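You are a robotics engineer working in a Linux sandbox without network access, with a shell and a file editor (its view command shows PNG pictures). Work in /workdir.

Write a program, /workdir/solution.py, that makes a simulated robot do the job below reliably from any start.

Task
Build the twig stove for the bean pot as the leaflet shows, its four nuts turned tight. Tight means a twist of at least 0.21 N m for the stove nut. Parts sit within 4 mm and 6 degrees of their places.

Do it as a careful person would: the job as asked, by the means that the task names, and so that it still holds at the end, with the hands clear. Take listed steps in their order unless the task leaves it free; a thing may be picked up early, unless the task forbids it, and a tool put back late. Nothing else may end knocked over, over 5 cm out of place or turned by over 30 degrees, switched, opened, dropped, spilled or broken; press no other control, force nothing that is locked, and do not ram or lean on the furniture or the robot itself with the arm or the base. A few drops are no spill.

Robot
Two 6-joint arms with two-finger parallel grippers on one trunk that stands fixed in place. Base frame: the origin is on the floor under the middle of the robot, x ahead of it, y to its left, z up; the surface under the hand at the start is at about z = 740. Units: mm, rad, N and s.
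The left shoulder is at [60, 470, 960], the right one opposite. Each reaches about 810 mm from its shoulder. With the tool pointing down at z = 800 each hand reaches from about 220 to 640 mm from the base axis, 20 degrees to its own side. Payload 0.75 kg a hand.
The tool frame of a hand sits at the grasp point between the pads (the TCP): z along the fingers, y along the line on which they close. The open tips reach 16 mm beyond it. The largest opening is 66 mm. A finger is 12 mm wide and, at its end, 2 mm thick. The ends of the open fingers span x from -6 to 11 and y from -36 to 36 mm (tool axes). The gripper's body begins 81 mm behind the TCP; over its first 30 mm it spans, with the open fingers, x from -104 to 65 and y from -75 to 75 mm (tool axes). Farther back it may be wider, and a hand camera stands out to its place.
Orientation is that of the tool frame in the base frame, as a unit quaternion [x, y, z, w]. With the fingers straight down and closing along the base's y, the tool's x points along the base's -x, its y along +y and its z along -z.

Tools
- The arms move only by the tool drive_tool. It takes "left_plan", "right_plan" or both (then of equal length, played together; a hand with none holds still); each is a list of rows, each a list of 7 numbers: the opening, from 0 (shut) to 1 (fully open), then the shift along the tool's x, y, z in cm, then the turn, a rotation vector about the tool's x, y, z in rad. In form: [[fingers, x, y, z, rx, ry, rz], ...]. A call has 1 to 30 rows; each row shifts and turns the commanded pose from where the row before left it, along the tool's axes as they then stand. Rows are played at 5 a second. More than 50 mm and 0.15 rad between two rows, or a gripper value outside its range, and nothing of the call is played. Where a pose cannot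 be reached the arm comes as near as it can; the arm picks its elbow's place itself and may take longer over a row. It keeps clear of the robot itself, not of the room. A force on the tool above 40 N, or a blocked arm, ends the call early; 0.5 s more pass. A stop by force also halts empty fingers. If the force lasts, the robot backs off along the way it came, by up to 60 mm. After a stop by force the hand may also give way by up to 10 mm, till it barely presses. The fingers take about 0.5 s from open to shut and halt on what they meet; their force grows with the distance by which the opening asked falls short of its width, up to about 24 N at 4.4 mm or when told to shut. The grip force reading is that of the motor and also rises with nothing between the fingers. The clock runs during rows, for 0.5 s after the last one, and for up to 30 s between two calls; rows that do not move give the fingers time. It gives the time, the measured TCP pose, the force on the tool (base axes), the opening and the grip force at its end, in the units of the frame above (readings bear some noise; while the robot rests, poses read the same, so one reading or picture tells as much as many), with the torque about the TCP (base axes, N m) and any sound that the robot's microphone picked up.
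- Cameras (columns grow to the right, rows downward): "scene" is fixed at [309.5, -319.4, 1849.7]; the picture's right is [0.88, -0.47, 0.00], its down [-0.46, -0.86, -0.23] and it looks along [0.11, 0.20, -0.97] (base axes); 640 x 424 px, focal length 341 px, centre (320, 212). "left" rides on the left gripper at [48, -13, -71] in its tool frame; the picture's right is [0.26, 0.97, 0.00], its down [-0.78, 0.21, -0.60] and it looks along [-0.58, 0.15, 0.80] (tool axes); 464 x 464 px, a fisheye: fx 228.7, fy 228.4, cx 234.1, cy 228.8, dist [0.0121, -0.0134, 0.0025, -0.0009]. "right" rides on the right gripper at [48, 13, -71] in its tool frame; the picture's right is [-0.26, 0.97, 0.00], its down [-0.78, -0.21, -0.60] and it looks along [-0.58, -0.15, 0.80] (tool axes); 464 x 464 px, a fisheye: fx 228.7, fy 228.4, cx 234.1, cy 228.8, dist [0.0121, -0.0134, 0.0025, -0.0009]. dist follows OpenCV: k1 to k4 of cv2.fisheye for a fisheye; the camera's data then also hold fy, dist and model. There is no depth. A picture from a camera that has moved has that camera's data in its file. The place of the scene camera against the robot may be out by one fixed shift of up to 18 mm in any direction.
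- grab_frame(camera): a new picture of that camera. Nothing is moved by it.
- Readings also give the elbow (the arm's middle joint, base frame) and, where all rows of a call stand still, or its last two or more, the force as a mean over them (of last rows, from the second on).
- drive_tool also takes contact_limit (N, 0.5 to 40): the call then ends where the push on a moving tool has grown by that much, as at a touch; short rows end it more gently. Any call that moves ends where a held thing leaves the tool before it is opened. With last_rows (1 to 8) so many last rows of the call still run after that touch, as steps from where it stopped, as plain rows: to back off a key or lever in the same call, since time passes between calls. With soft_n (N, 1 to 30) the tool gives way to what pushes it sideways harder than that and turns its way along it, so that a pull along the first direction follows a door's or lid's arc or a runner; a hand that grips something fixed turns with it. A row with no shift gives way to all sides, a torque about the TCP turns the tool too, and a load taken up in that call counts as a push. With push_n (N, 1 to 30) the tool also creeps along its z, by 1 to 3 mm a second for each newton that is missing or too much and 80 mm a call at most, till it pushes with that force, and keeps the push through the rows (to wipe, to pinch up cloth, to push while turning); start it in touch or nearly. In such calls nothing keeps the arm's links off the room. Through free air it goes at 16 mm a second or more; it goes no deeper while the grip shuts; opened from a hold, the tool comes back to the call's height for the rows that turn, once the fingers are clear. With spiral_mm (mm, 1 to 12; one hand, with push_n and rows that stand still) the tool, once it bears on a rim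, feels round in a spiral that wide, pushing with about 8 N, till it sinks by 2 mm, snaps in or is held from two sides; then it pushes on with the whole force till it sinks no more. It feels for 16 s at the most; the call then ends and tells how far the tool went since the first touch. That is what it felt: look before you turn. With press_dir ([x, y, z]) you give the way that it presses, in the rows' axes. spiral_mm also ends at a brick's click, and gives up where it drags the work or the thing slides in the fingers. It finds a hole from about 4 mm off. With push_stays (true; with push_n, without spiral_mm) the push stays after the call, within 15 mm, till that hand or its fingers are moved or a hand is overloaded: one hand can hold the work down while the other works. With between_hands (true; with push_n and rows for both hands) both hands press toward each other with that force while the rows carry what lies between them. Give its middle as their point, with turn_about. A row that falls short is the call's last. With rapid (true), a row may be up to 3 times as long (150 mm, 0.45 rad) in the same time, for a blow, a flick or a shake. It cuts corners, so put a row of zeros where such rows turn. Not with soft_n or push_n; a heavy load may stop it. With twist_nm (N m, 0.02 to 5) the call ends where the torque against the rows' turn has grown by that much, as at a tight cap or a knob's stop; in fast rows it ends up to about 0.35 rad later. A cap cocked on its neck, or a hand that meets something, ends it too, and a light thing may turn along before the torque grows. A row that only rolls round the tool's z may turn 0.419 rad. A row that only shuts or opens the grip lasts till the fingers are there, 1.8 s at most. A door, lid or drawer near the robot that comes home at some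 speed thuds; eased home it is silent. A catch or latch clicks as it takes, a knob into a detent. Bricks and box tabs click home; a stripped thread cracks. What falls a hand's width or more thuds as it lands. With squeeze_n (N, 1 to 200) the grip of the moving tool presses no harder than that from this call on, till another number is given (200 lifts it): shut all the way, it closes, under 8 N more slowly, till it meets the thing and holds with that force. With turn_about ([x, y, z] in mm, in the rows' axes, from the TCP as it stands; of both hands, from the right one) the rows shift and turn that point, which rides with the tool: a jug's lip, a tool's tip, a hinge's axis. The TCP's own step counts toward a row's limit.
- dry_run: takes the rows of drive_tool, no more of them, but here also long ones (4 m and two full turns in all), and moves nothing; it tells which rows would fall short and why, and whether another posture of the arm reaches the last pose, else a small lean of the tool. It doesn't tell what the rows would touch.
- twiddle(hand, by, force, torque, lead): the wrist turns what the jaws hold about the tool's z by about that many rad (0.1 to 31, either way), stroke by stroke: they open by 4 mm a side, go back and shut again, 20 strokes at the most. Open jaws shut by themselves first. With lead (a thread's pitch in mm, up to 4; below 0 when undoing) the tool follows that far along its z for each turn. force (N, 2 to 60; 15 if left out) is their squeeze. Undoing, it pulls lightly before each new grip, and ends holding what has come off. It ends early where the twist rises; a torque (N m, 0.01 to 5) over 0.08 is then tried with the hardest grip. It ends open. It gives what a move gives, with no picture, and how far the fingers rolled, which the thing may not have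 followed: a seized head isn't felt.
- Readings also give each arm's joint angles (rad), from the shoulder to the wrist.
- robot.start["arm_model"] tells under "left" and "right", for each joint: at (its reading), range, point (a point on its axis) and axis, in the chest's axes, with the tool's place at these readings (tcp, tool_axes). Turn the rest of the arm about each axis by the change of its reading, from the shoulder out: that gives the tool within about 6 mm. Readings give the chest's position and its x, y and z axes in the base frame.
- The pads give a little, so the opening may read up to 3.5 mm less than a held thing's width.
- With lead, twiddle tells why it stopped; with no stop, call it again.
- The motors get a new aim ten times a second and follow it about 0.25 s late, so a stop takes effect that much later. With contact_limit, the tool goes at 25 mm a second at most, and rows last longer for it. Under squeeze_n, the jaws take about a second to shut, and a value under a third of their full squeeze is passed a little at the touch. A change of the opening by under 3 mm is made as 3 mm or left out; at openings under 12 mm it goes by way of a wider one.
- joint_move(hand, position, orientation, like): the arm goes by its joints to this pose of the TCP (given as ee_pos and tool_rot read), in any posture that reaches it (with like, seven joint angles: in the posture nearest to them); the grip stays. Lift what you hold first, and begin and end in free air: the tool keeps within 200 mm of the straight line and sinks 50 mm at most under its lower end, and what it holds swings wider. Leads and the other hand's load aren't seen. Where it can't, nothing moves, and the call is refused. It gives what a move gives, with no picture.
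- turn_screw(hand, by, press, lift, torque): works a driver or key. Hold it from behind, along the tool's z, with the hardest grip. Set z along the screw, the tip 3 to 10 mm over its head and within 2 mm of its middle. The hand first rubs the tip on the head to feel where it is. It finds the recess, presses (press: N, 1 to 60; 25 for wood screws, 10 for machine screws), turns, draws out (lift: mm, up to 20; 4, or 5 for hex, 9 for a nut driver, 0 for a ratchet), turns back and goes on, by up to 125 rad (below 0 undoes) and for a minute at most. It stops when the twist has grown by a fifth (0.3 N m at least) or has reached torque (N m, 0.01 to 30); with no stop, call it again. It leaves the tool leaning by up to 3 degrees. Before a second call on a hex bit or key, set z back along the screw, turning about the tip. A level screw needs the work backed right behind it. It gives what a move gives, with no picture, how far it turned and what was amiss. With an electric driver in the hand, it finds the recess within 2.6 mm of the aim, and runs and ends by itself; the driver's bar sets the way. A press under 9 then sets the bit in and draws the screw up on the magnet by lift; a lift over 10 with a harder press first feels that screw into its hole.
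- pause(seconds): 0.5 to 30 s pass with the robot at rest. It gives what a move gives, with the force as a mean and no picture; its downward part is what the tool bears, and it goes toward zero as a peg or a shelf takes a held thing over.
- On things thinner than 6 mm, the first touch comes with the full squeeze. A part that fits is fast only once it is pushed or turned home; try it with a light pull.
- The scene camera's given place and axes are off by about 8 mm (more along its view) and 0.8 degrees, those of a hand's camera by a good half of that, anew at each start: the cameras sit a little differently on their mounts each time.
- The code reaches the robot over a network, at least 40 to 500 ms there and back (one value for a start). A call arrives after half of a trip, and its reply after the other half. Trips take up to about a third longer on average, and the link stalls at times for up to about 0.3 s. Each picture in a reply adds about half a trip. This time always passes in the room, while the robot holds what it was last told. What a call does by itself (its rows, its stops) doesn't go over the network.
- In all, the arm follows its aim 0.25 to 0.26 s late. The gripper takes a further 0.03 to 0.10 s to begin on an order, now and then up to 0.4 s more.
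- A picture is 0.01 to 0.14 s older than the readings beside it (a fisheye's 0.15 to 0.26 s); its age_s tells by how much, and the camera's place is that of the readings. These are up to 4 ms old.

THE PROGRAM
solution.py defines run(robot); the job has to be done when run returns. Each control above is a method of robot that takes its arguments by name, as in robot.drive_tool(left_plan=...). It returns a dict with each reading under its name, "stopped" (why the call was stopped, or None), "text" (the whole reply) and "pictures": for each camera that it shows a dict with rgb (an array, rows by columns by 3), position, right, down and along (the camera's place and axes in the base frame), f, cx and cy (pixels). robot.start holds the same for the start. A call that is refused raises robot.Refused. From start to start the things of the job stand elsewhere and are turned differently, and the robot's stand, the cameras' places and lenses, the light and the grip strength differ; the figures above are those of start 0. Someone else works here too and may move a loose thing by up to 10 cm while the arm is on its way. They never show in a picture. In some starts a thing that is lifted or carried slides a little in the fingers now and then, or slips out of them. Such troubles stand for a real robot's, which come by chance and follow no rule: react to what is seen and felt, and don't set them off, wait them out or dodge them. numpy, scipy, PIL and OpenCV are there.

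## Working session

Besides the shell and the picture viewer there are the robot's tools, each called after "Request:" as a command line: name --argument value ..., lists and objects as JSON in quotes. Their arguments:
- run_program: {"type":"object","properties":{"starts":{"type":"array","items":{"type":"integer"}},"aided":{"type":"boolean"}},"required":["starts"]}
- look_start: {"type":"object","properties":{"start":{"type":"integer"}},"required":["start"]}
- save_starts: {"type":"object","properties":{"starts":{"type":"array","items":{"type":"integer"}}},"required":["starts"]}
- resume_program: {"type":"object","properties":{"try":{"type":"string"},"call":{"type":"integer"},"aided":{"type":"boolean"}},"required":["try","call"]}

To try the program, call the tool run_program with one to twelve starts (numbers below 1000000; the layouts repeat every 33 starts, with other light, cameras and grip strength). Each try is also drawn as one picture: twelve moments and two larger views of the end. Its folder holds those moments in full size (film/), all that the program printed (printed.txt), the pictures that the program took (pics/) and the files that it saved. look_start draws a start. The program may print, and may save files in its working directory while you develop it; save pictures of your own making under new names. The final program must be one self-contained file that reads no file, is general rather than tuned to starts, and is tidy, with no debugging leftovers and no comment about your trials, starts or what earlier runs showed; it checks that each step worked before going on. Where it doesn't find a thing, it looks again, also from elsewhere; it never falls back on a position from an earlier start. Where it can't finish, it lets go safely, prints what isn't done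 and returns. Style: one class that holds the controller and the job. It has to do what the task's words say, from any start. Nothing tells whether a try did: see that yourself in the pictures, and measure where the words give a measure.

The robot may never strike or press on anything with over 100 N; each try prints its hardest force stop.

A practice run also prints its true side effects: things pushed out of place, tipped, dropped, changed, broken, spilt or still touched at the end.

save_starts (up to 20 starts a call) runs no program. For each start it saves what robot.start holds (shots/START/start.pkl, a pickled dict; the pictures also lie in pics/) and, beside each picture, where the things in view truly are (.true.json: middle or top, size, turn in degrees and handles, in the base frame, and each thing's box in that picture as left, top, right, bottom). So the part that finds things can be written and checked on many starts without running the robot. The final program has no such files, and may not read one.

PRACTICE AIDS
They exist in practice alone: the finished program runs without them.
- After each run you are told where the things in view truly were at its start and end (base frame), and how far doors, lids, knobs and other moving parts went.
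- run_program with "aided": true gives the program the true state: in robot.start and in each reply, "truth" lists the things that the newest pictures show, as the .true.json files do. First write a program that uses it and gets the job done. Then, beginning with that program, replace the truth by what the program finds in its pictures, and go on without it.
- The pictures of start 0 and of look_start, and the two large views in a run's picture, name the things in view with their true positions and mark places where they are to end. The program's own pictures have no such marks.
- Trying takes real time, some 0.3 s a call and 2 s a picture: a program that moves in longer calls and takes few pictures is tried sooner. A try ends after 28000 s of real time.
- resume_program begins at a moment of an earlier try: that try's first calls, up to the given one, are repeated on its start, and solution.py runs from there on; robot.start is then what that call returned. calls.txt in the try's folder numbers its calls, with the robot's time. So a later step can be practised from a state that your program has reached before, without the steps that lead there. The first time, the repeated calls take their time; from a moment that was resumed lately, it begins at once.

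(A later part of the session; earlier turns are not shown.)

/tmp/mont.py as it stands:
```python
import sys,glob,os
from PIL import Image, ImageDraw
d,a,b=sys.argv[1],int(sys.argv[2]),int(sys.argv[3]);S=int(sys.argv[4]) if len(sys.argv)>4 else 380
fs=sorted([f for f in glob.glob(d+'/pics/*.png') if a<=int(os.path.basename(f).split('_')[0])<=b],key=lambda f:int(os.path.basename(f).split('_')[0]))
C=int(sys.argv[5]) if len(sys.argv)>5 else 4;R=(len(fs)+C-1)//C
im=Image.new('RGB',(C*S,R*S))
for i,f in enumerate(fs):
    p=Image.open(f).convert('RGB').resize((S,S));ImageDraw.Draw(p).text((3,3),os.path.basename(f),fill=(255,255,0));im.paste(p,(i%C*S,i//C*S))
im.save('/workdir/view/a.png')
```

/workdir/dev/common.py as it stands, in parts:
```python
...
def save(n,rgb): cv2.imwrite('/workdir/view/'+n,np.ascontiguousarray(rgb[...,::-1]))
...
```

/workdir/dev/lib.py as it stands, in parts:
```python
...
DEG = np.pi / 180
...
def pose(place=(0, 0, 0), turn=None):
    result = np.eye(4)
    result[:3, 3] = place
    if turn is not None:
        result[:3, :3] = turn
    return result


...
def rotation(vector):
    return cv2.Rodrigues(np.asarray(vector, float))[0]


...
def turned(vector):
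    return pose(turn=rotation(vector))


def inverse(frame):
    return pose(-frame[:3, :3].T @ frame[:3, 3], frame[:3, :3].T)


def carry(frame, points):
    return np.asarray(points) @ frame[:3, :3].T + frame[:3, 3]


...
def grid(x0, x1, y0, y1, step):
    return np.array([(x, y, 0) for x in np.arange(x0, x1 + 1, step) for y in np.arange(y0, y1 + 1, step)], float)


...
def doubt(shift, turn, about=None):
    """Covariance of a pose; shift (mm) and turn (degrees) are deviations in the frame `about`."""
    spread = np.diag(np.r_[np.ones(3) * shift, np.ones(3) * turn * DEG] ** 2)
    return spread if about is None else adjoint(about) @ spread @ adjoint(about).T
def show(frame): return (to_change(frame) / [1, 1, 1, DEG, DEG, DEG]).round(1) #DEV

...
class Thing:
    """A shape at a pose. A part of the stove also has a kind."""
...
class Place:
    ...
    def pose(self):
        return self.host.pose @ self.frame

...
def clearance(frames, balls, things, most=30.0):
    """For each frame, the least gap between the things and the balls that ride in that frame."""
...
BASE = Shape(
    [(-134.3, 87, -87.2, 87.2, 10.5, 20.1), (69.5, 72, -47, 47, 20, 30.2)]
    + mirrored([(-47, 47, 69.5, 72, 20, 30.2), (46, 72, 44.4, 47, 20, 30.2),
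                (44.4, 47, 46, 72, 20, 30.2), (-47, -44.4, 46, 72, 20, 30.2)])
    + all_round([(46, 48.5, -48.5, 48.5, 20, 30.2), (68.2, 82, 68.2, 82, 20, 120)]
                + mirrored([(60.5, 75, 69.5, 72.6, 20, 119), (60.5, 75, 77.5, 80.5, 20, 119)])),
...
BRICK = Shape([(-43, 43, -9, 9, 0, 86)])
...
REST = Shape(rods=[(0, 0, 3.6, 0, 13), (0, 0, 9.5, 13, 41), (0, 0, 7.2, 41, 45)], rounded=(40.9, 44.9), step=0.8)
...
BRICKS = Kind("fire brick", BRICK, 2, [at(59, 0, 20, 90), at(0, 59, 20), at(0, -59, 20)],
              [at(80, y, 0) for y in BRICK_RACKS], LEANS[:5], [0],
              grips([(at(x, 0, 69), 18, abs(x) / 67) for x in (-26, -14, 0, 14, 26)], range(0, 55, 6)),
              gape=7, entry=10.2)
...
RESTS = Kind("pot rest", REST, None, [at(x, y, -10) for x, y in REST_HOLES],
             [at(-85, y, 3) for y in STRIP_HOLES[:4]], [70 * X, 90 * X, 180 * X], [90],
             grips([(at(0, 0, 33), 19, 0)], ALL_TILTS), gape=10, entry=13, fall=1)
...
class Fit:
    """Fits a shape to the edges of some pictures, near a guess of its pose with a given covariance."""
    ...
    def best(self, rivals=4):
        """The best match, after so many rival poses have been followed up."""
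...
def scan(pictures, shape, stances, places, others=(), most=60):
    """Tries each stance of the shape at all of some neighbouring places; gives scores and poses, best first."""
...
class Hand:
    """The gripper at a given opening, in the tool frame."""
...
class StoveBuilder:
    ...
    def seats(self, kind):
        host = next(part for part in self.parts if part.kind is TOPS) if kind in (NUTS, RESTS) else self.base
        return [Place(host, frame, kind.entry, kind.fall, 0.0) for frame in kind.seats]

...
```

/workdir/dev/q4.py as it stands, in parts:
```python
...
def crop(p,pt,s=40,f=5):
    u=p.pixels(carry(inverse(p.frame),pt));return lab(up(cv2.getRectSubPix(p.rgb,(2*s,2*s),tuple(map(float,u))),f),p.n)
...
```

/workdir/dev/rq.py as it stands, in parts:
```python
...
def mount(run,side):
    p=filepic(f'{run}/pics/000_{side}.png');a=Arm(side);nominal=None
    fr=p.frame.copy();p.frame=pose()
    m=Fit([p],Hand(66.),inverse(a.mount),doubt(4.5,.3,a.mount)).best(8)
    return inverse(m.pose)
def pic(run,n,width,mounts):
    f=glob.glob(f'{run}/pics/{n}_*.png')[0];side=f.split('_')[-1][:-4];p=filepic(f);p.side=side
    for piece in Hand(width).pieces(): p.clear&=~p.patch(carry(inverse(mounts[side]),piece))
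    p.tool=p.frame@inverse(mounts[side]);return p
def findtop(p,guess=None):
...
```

```bash
cd /workdir/dev; python - <<'E'
from rq import *
run='/workdir/runs/073_start216';mounts={s:mount(run,s) for s in ('left','right')}
p=pic(run,869,29,mounts);top=findtop(p).pose;print(show(top))
for n in (869,872,877,880,882,889,892,895):
    p=pic(run,n,29,mounts)
    t=p.tool
    balls=Hand(29.).balls(1)
    tp=findtop(p).pose if 880<=n<=892 else top
    print(n,t[:3,3].round(),t[:3,2].round(2),t[:3,1].round(2),[clearance(t[None],balls,[Thing(REST,tp@s)],100.)[0].round() for s in RESTS.seats],show(tp).round())
E
sed -n 800,850p ../runs/073_start216/calls.txt | tr '\n' ';'; python /tmp/mont.py /workdir/runs/073_start218 180 620 200 10
```

```text
[419.  -60.3 861.2  -2.5  -5.6   2.2]
869 [477. -55. 941.] [ 0.24  0.03 -0.97] [-0.35  0.94 -0.06] [np.float64(22.0), np.float64(67.0), np.float64(100.0), np.float64(72.0)] [419. -60. 861.  -2.  -6.   2.]
872 [ 407. -259.  818.] [-0.12  0.04 -0.99] [ 0.48  0.88 -0.02] [np.float64(100.0), np.float64(100.0), np.float64(100.0), np.float64(60.0)] [419. -60. 861.  -2.  -6.   2.]
877 [ 403. -259.  820.] [-0.15  0.06 -0.99] [ 0.47  0.88 -0.01] [np.float64(100.0), np.float64(100.0), np.float64(100.0), np.float64(62.0)] [419. -60. 861.  -2.  -6.   2.]
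880 [406.  -4. 917.] [ 0.15  0.13 -0.98] [ 0.97 -0.23  0.12] [np.float64(56.0), np.float64(10.0), np.float64(57.0), np.float64(91.0)] [415. -60. 864.  -2.  -4.   2.]
882 [406.  -3. 911.] [ 0.15  0.13 -0.98] [ 0.97 -0.23  0.12] [np.float64(54.0), np.float64(6.0), np.float64(53.0), np.float64(88.0)] [415. -59. 864.  -2.  -4.   2.]
889 [406.  -3. 893.] [ 0.15  0.13 -0.98] [ 0.97 -0.22  0.12] [np.float64(45.0), np.float64(3.0), np.float64(41.0), np.float64(74.0)] [414. -58. 864.  -2.  -4.   2.]
892 [405.  -2. 933.] [ 0.15  0.13 -0.98] [ 0.97 -0.22  0.12] [np.float64(66.0), np.float64(20.0), np.float64(65.0), np.float64(100.0)] [416. -60. 865.  -2.  -4.   2.]
895 [ 637. -273.  802.] [ 0.19  0.31 -0.93] [ 0.83 -0.56 -0.02] [np.float64(100.0), np.float64(100.0), np.float64(100.0), np.float64(100.0)] [419. -60. 861.  -2.  -6.   2.]
800 1545.3 s drive_tool;801 1546.1 s drive_tool;802 1546.9 s drive_tool;803 1547.8 s drive_tool;804 1548.6 s drive_tool;805 1549.5 s drive_tool;806 1549.6 s grab_frame;807 1550.8 s drive_tool;808 1553.2 s drive_tool;809 1553.3 s grab_frame;810 1554.7 s joint_move;811 1559.2 s drive_tool;812 1559.3 s grab_frame;813 1561.1 s drive_tool;814 1563.1 s drive_tool;815 1564.2 s drive_tool;816 1566.8 s drive_tool;817 1566.9 s grab_frame;818 1567.9 s joint_move;819 1573.5 s drive_tool;820 1573.6 s grab_frame;821 1575.4 s drive_tool;822 1575.6 s grab_frame;823 1576.6 s drive_tool;824 1577.4 s drive_tool;825 1578.2 s drive_tool;826 1579.3 s drive_tool;827 1580.1 s drive_tool;828 1580.9 s drive_tool;829 1581.0 s grab_frame;830 1582.2 s drive_tool;831 1584.7 s drive_tool;832 1584.8 s grab_frame;833 1592.5 s joint_move;834 1598.0 s drive_tool;835 1598.1 s grab_frame;836 1599.5 s drive_tool;837 1601.9 s drive_tool;838 1602.7 s joint_move;839 1603.6 s joint_move;840 1608.0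 s drive_tool;841 1608.2 s grab_frame;842 1609.2 s joint_move;843 1614.4 s drive_tool;844 1614.6 s grab_frame;845 1623.0 s joint_move;846 1625.5 s drive_tool;847 1625.6 s grab_frame;848 1627.4 s drive_tool;849 1629.5 s drive_tool;850 1630.5 s drive_tool;
```

View /workdir/view/a.png

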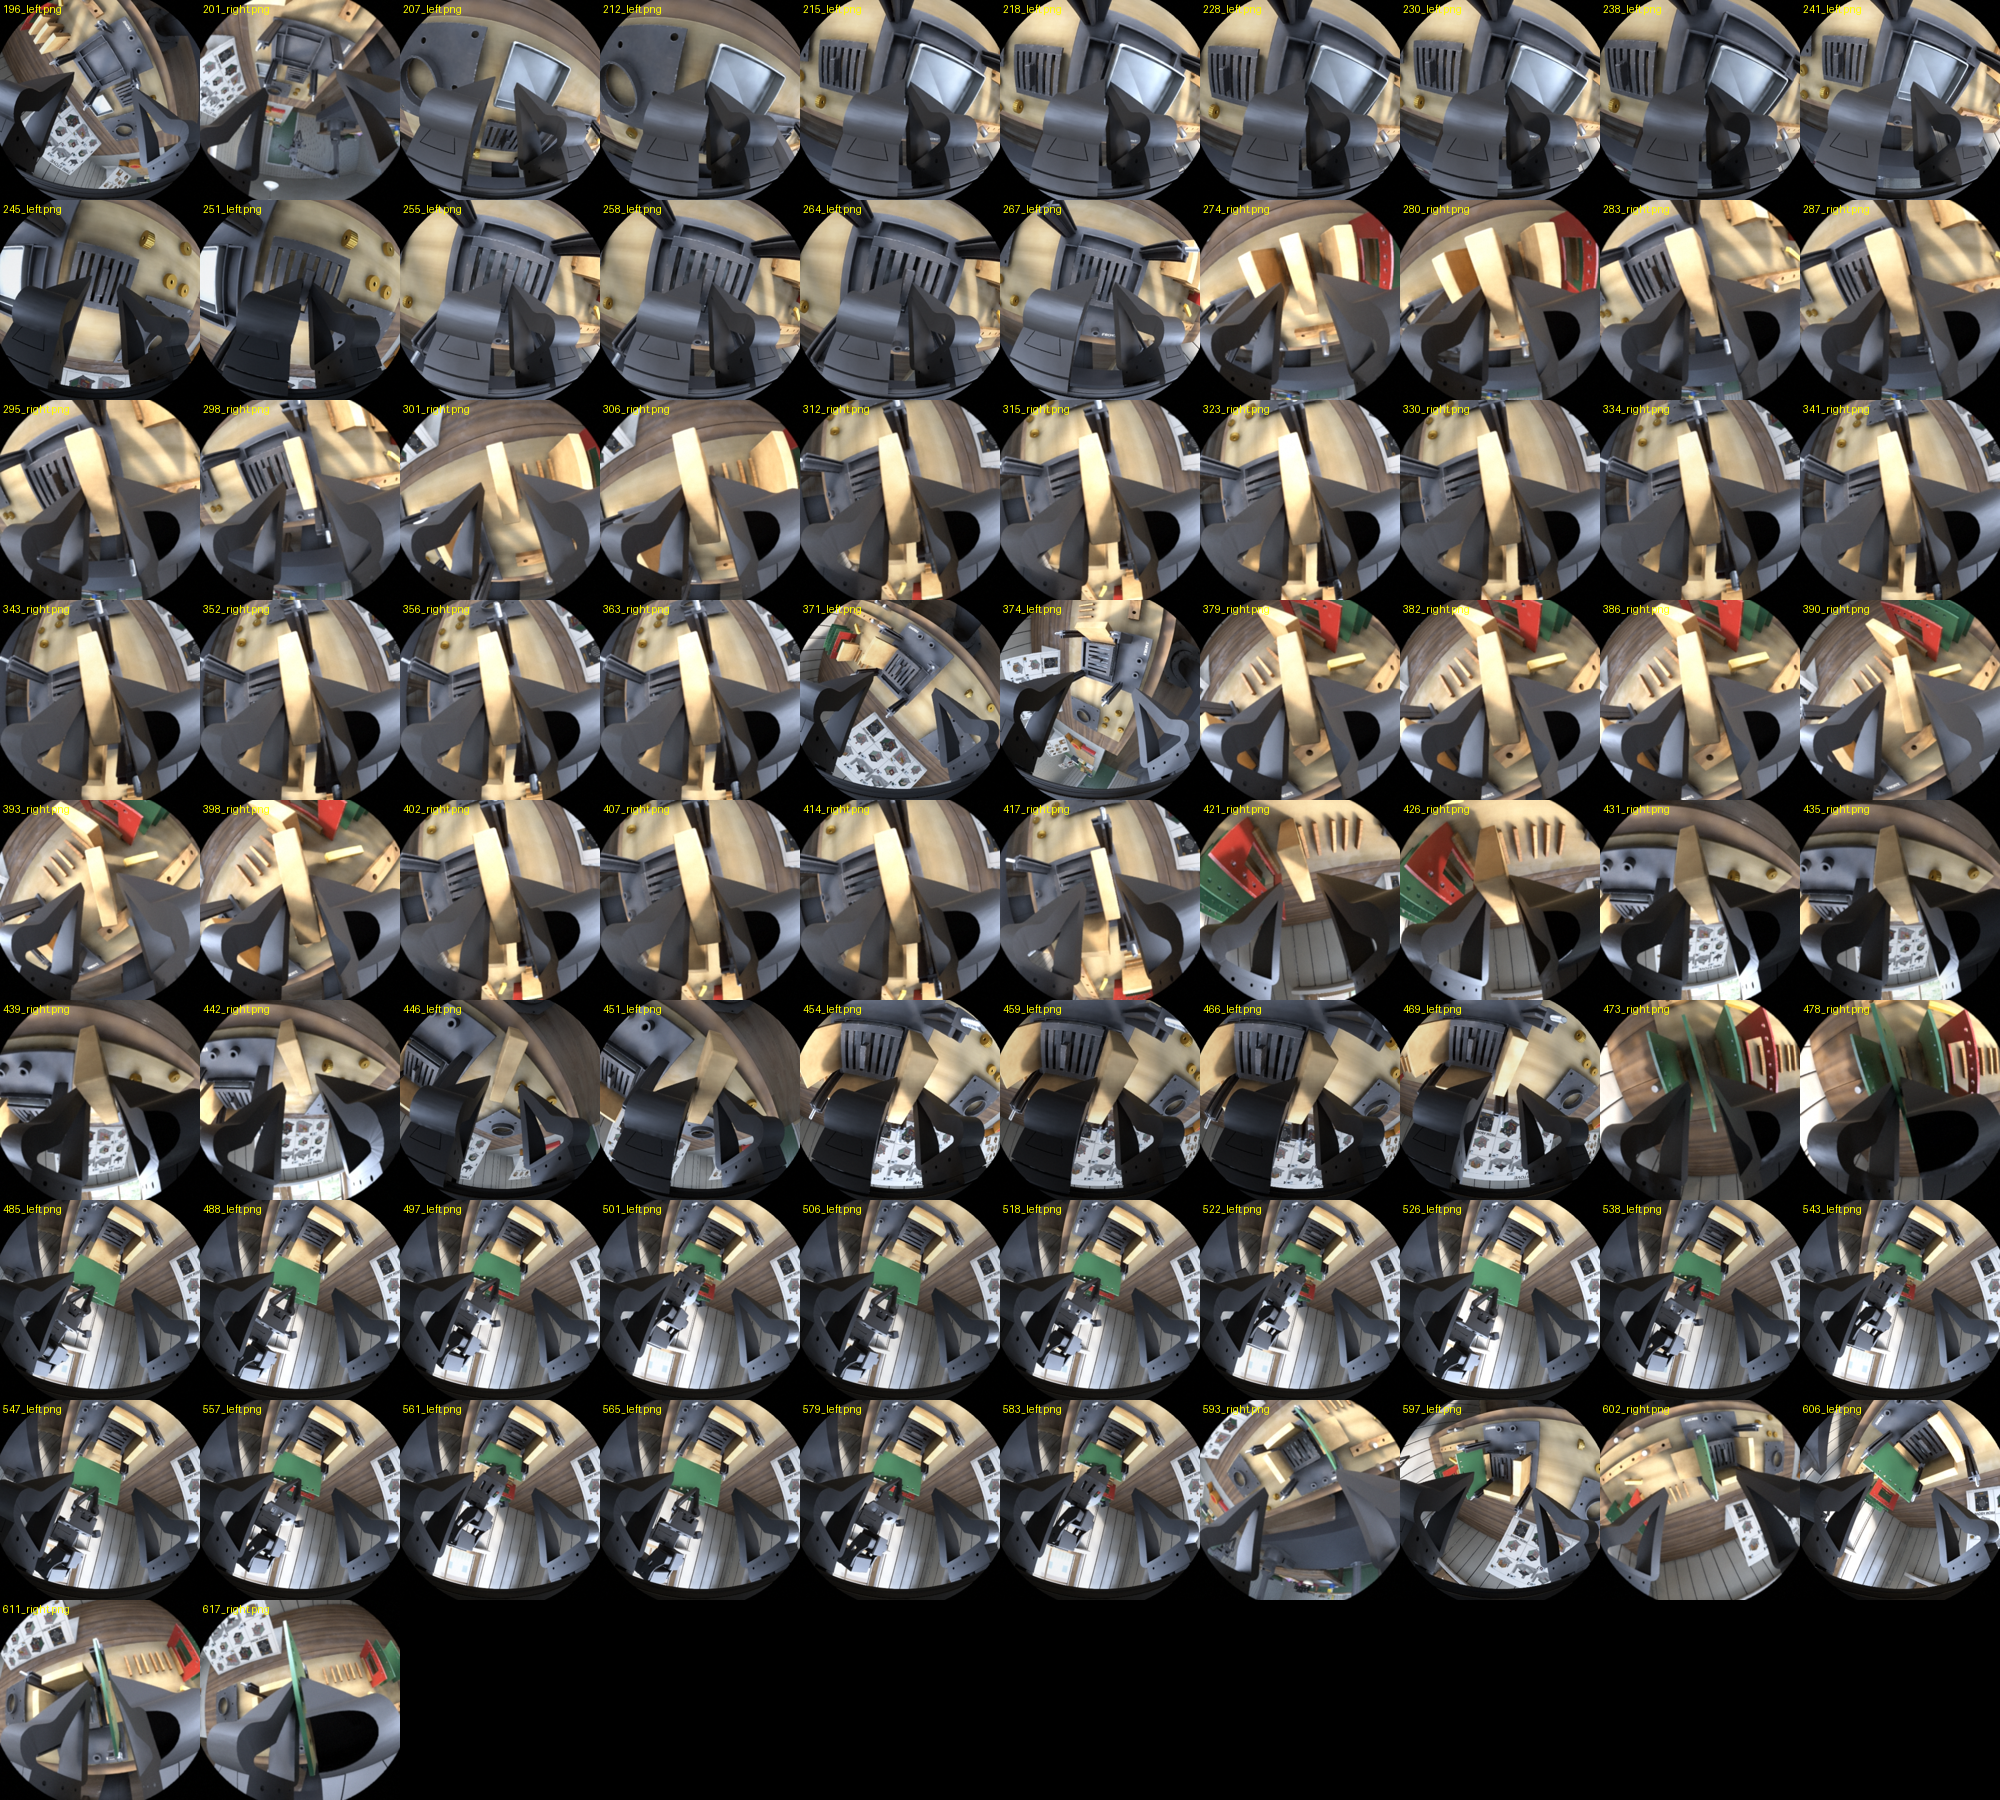

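```bash
cd /workdir; ls runs/073_start218/pics | grep png | sort -n | awk -F_ '$1>617 && $1<1000' | tr '\n' ' '; python - <<'E'
from PIL import Image
import glob
ns=[(298,(120,40,360,280)),(374,(110,10,350,250)),(417,(120,200,360,440)),(485,(130,0,370,240)),(501,(130,0,370,240)),(593,(130,0,370,240)),(597,(110,30,350,270)),(602,(110,20,350,260))]
im=Image.new('RGB',(4*480,2*480))
for i,(n,b) in enumerate(ns):
    p=Image.open(glob.glob(f'runs/073_start218/pics/{n}_*.png')[0])
    im.paste(p.crop(b).resize((480,480),Image.BICUBIC),(i%4*480,i//4*480))
im.save('view/a.png')
E
python /tmp/mont.py /workdir/runs/073_start218 620 960 200 10; cp view/a.png view/b.png; python - <<'E'
from PIL import Image
import glob
ns=[(298,(120,40,360,280)),(374,(110,10,350,250)),(417,(120,200,360,440)),(485,(130,0,370,240)),(501,(130,0,370,240)),(593,(130,0,370,240)),(597,(110,30,350,270)),(602,(110,20,350,260))]
im=Image.new('RGB',(4*480,2*480))
for i,(n,b) in enumerate(ns):
    p=Image.open(glob.glob(f'/workdir/runs/073_start218/pics/{n}_*.png')[0])
    im.paste(p.crop(b).resize((480,480),Image.BICUBIC),(i%4*480,i//4*480))
im.save('/workdir/view/a.png')
E
```

```text
624_left.png 629_left.png 639_left.png 645_left.png 648_right.png 652_right.png 658_right.png 665_left.png 667_left.png 677_left.png 681_left.png 684_left.png 695_left.png 700_left.png 702_left.png 712_left.png 716_left.png 726_right.png 730_left.png 735_right.png 738_right.png 741_right.png 746_right.png 752_left.png 755_left.png 766_left.png 771_left.png 774_right.png 778_left.png 783_left.png 789_right.png 794_right.png 805_right.png 811_right.png 814_left.png 819_right.png 824_right.png 830_left.png 833_left.png 842_left.png 846_left.png 849_left.png 859_left.png 863_left.png 865_left.png 877_left.png 881_left.png 883_left.png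 894_left.png 898_left.png 902_left.png 913_left.png 917_left.png 927_right.png 931_left.png 935_right.png 939_left.png 944_right.png 949_right.png 954_left.png 957_left.png 969_left.png 973_left.png 976_left.png 988_left.png 992_left.png 998_left.png 
```

View /workdir/view/a.png

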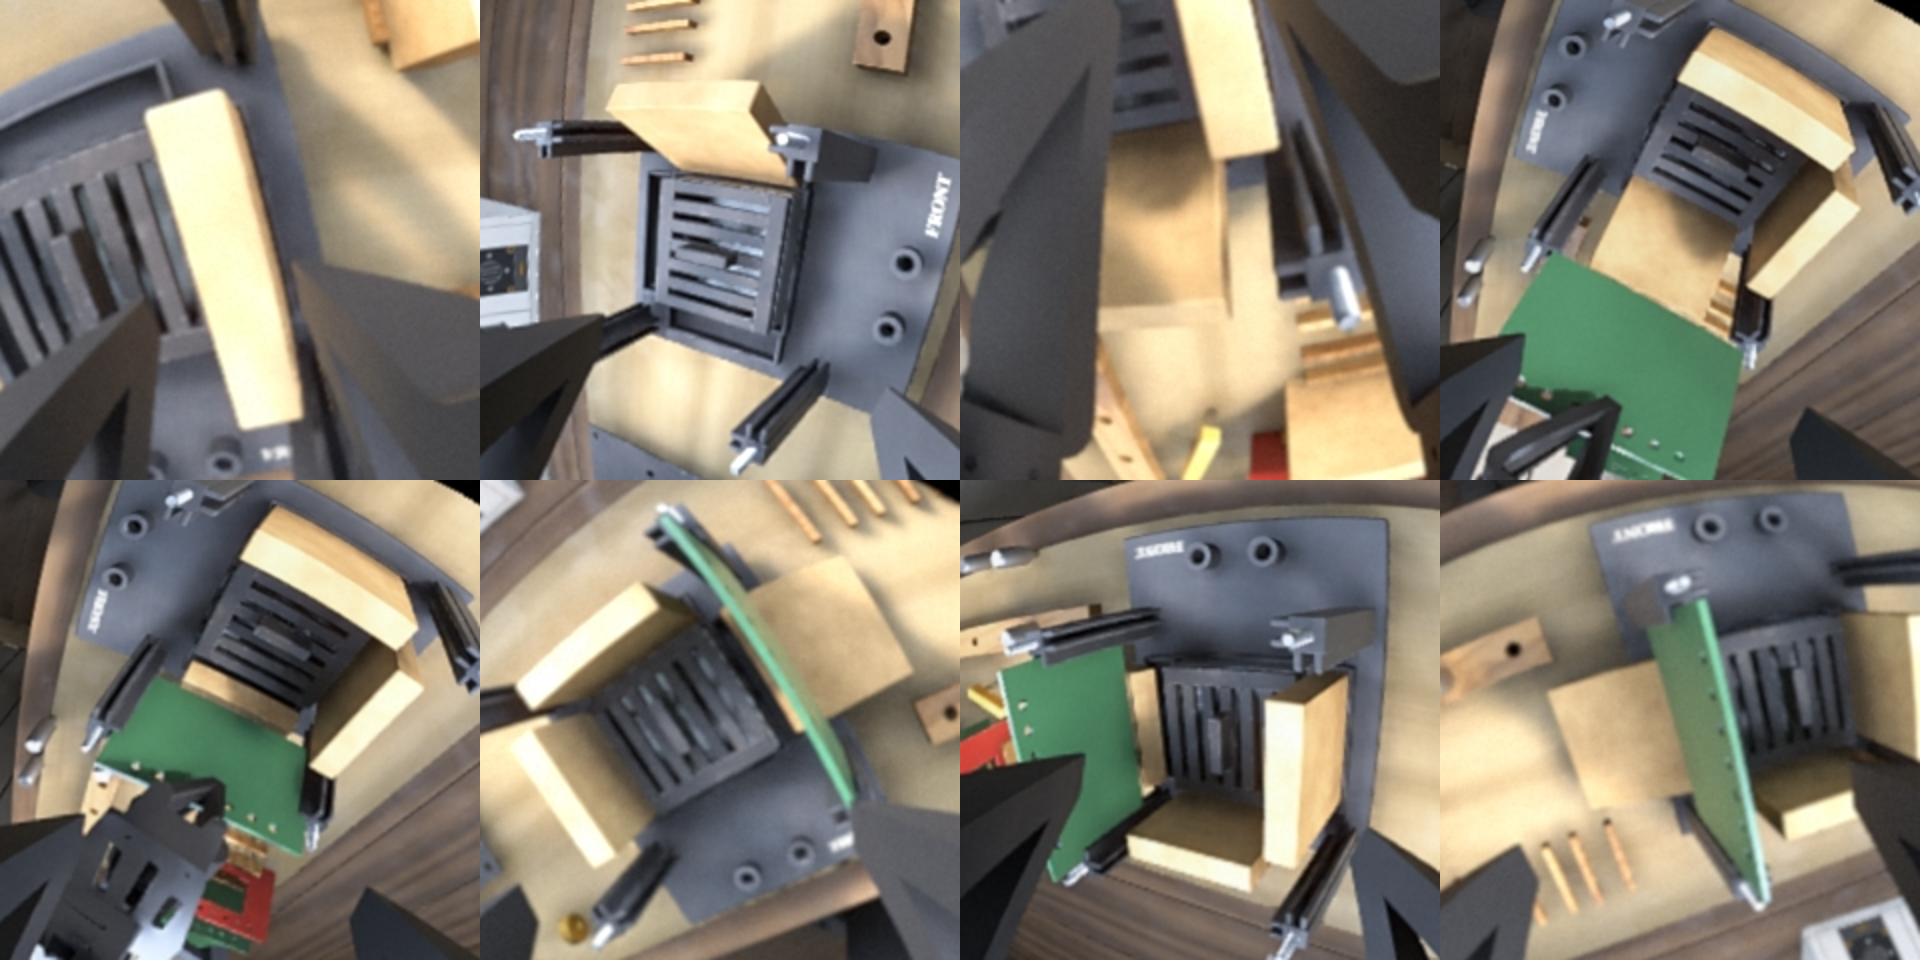

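View /workdir/view/b.png

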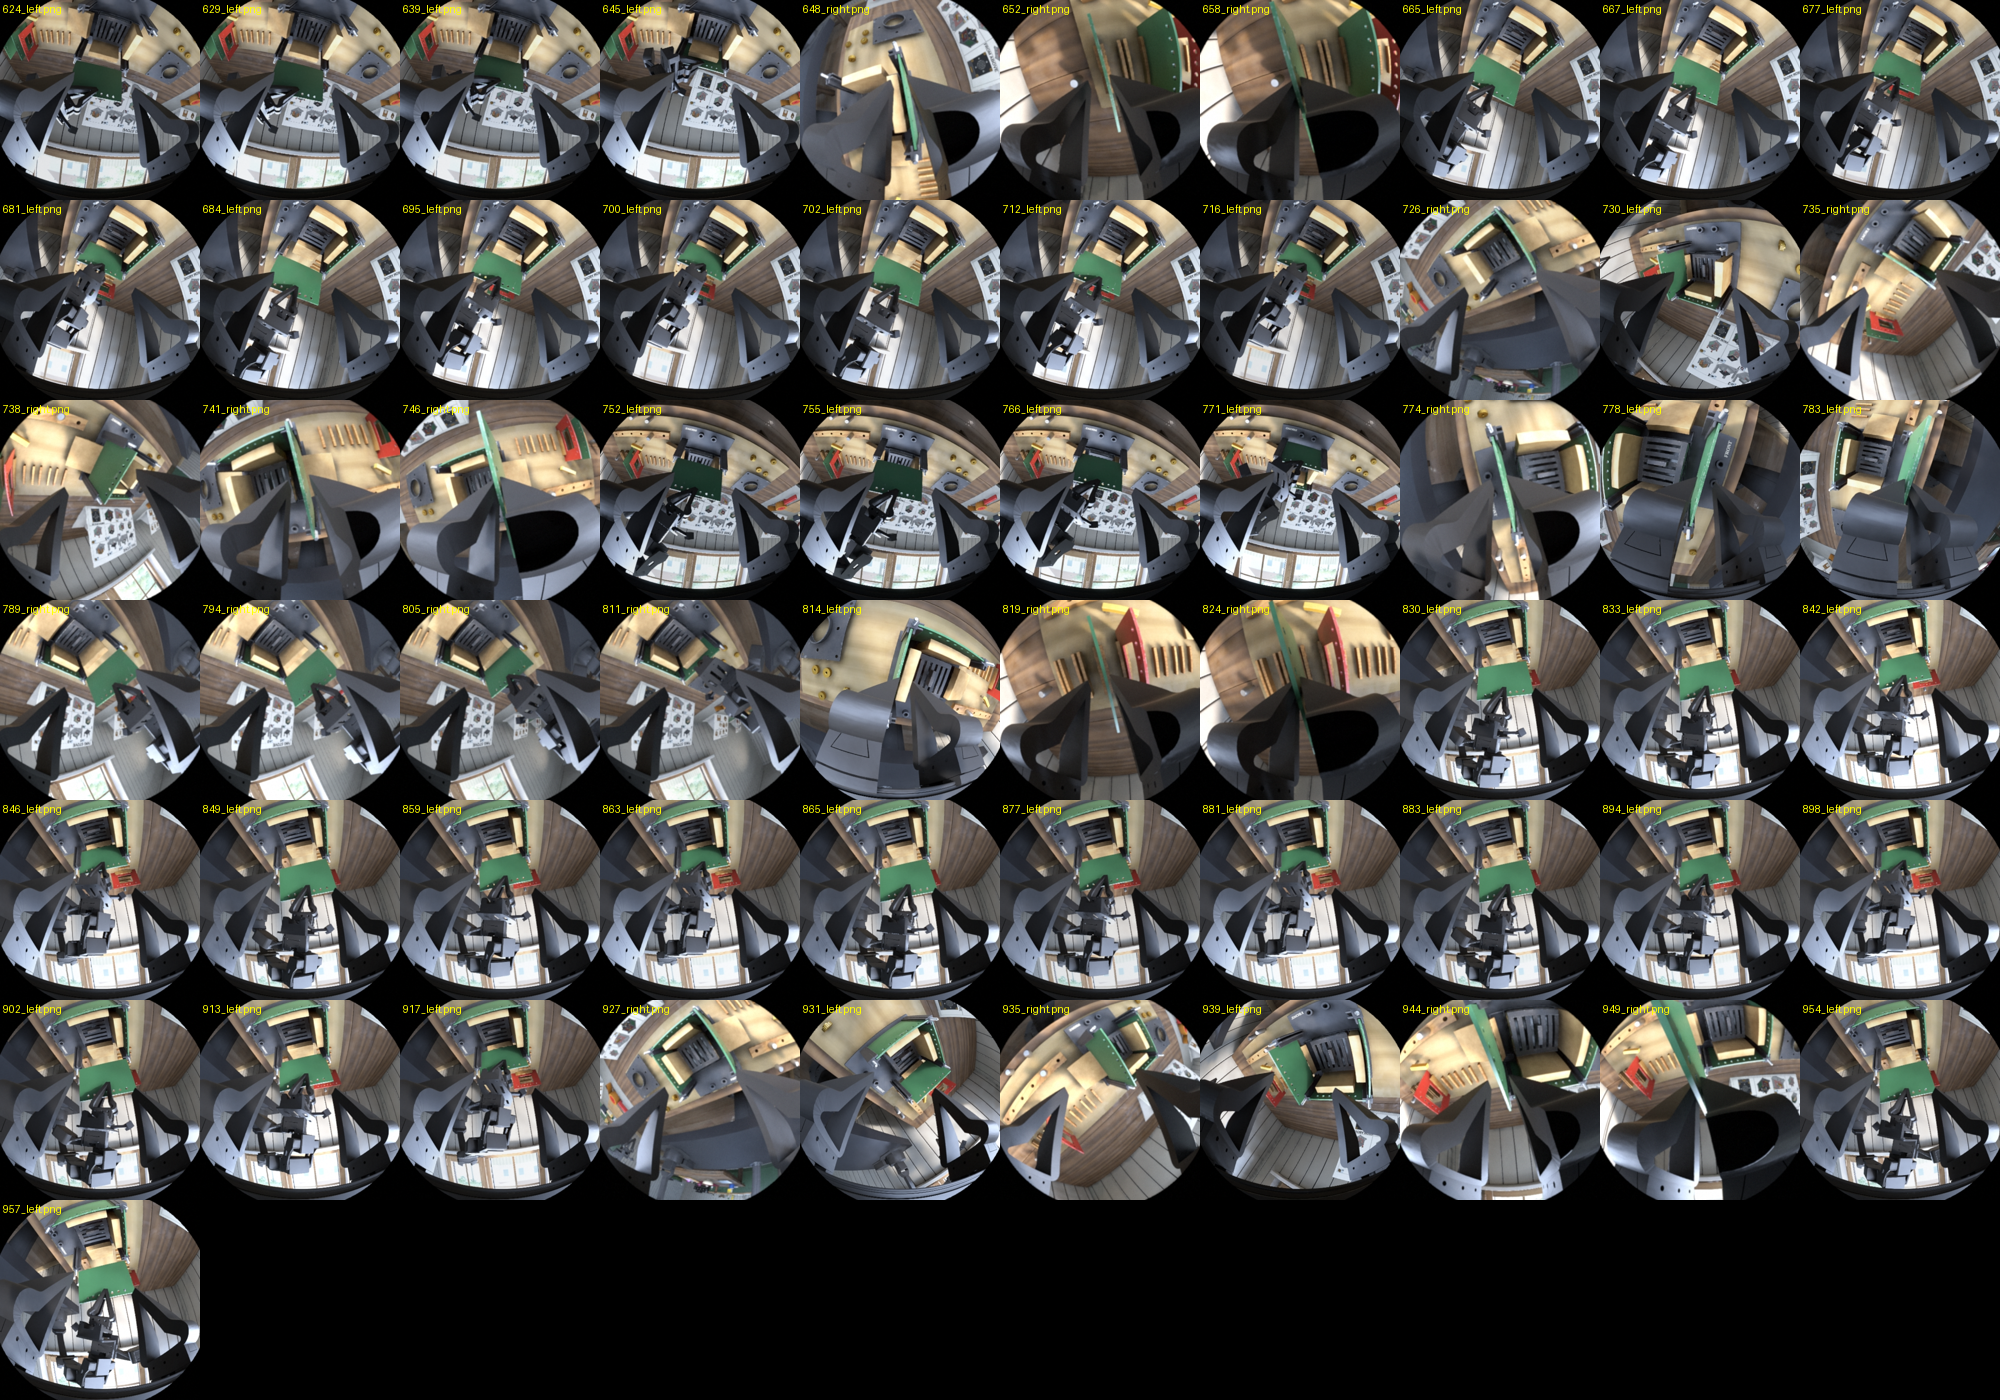

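```bash
cd /workdir; python - <<'E'
from PIL import Image
import glob
ns=[301,312,363,371,390,402,417,421,426,431,442,454]
im=Image.new('RGB',(4*464,3*464))
for i,n in enumerate(ns):
    im.paste(Image.open(glob.glob(f'/workdir/runs/073_start218/pics/{n}_*.png')[0]),(i%4*464,i//4*464))
im.save('/workdir/view/a.png')
E
cd dev; python - <<'E'
from rq import *
run='/workdir/runs/073_start218';mounts={s:mount(run,s) for s in ('left','right')}
for n in (298,371,374,417,421,426,431,435,442):
    p=pic(run,n,66 if n in (371,374) else 29,mounts);t=p.tool
    print(n,t[:3,3].round(),t[:3,2].round(2),t[:3,1].round(2))
    if n in (371,374):
        g=scan([p],BASE,[pose(turn=rotation(Z*a*DEG)) for a in range(-30,31,3)],grid(380,520,-100,100,5)+Z*752,most=200)[:4]
        b=max((Fit([p],BASE,Fit([p],BASE,x,doubt(6,2.5,pose(carry(inverse(x),p.eye))),[]).best(6).pose,doubt(2,1),[]).best(3) for _,x in g),key=lambda m:m.share)
        s=b.pose@BRICKS.seats[2]
        m=max((Fit([p],BRICK,s@turned(X*a*DEG),doubt(3,(5,2,2)),[Thing(BASE,b.pose)]).best(6) for a in (-15,0,15)),key=lambda m:m.share)
        print('   base',show(b.pose),b.share,'brick',m.share,show(inverse(s)@m.pose))
E
```

```text
298 [469. -39. 905.] [ 0.19  0.04 -0.98] [ 0.13 -0.99 -0.01]
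371 [423.  96. 975.] [-0.   -0.46 -0.89] [-0.38  0.82 -0.43]
   base [463.3  25.  738.2   2.8   1.4   1.1] 0.5742618199241043 brick 0.6617245331259661 [ 2.4 -5.7  0.1 20.5 -1.2  1.1]
374 [358.  -6. 977.] [ 0.52  0.04 -0.85] [-0.85  0.13 -0.51]
   base [477.7  20.7 753.1   0.5  -1.6   2.5] 0.5471127897966183 brick 0.7289260567303564 [ 2.5  2.4  1.3 26.4 -0.7  0.3]
417 [522.   8. 904.] [ 0.06  0.5  -0.86] [0.99 0.09 0.12]
421 [ 535. -222.  871.] [ 0.47  0.02 -0.88] [-0.14  0.99 -0.05]
426 [ 532. -218.  864.] [ 0.45  0.   -0.89] [-0.13  0.99 -0.06]
431 [311. 128. 851.] [ 0.39  0.24 -0.89] [-0.6   0.8  -0.05]
435 [316. 129. 849.] [ 0.38  0.23 -0.9 ] [-0.59  0.81 -0.04]
442 [313. 130. 884.] [ 0.39  0.24 -0.89] [-0.59  0.8  -0.04]
```

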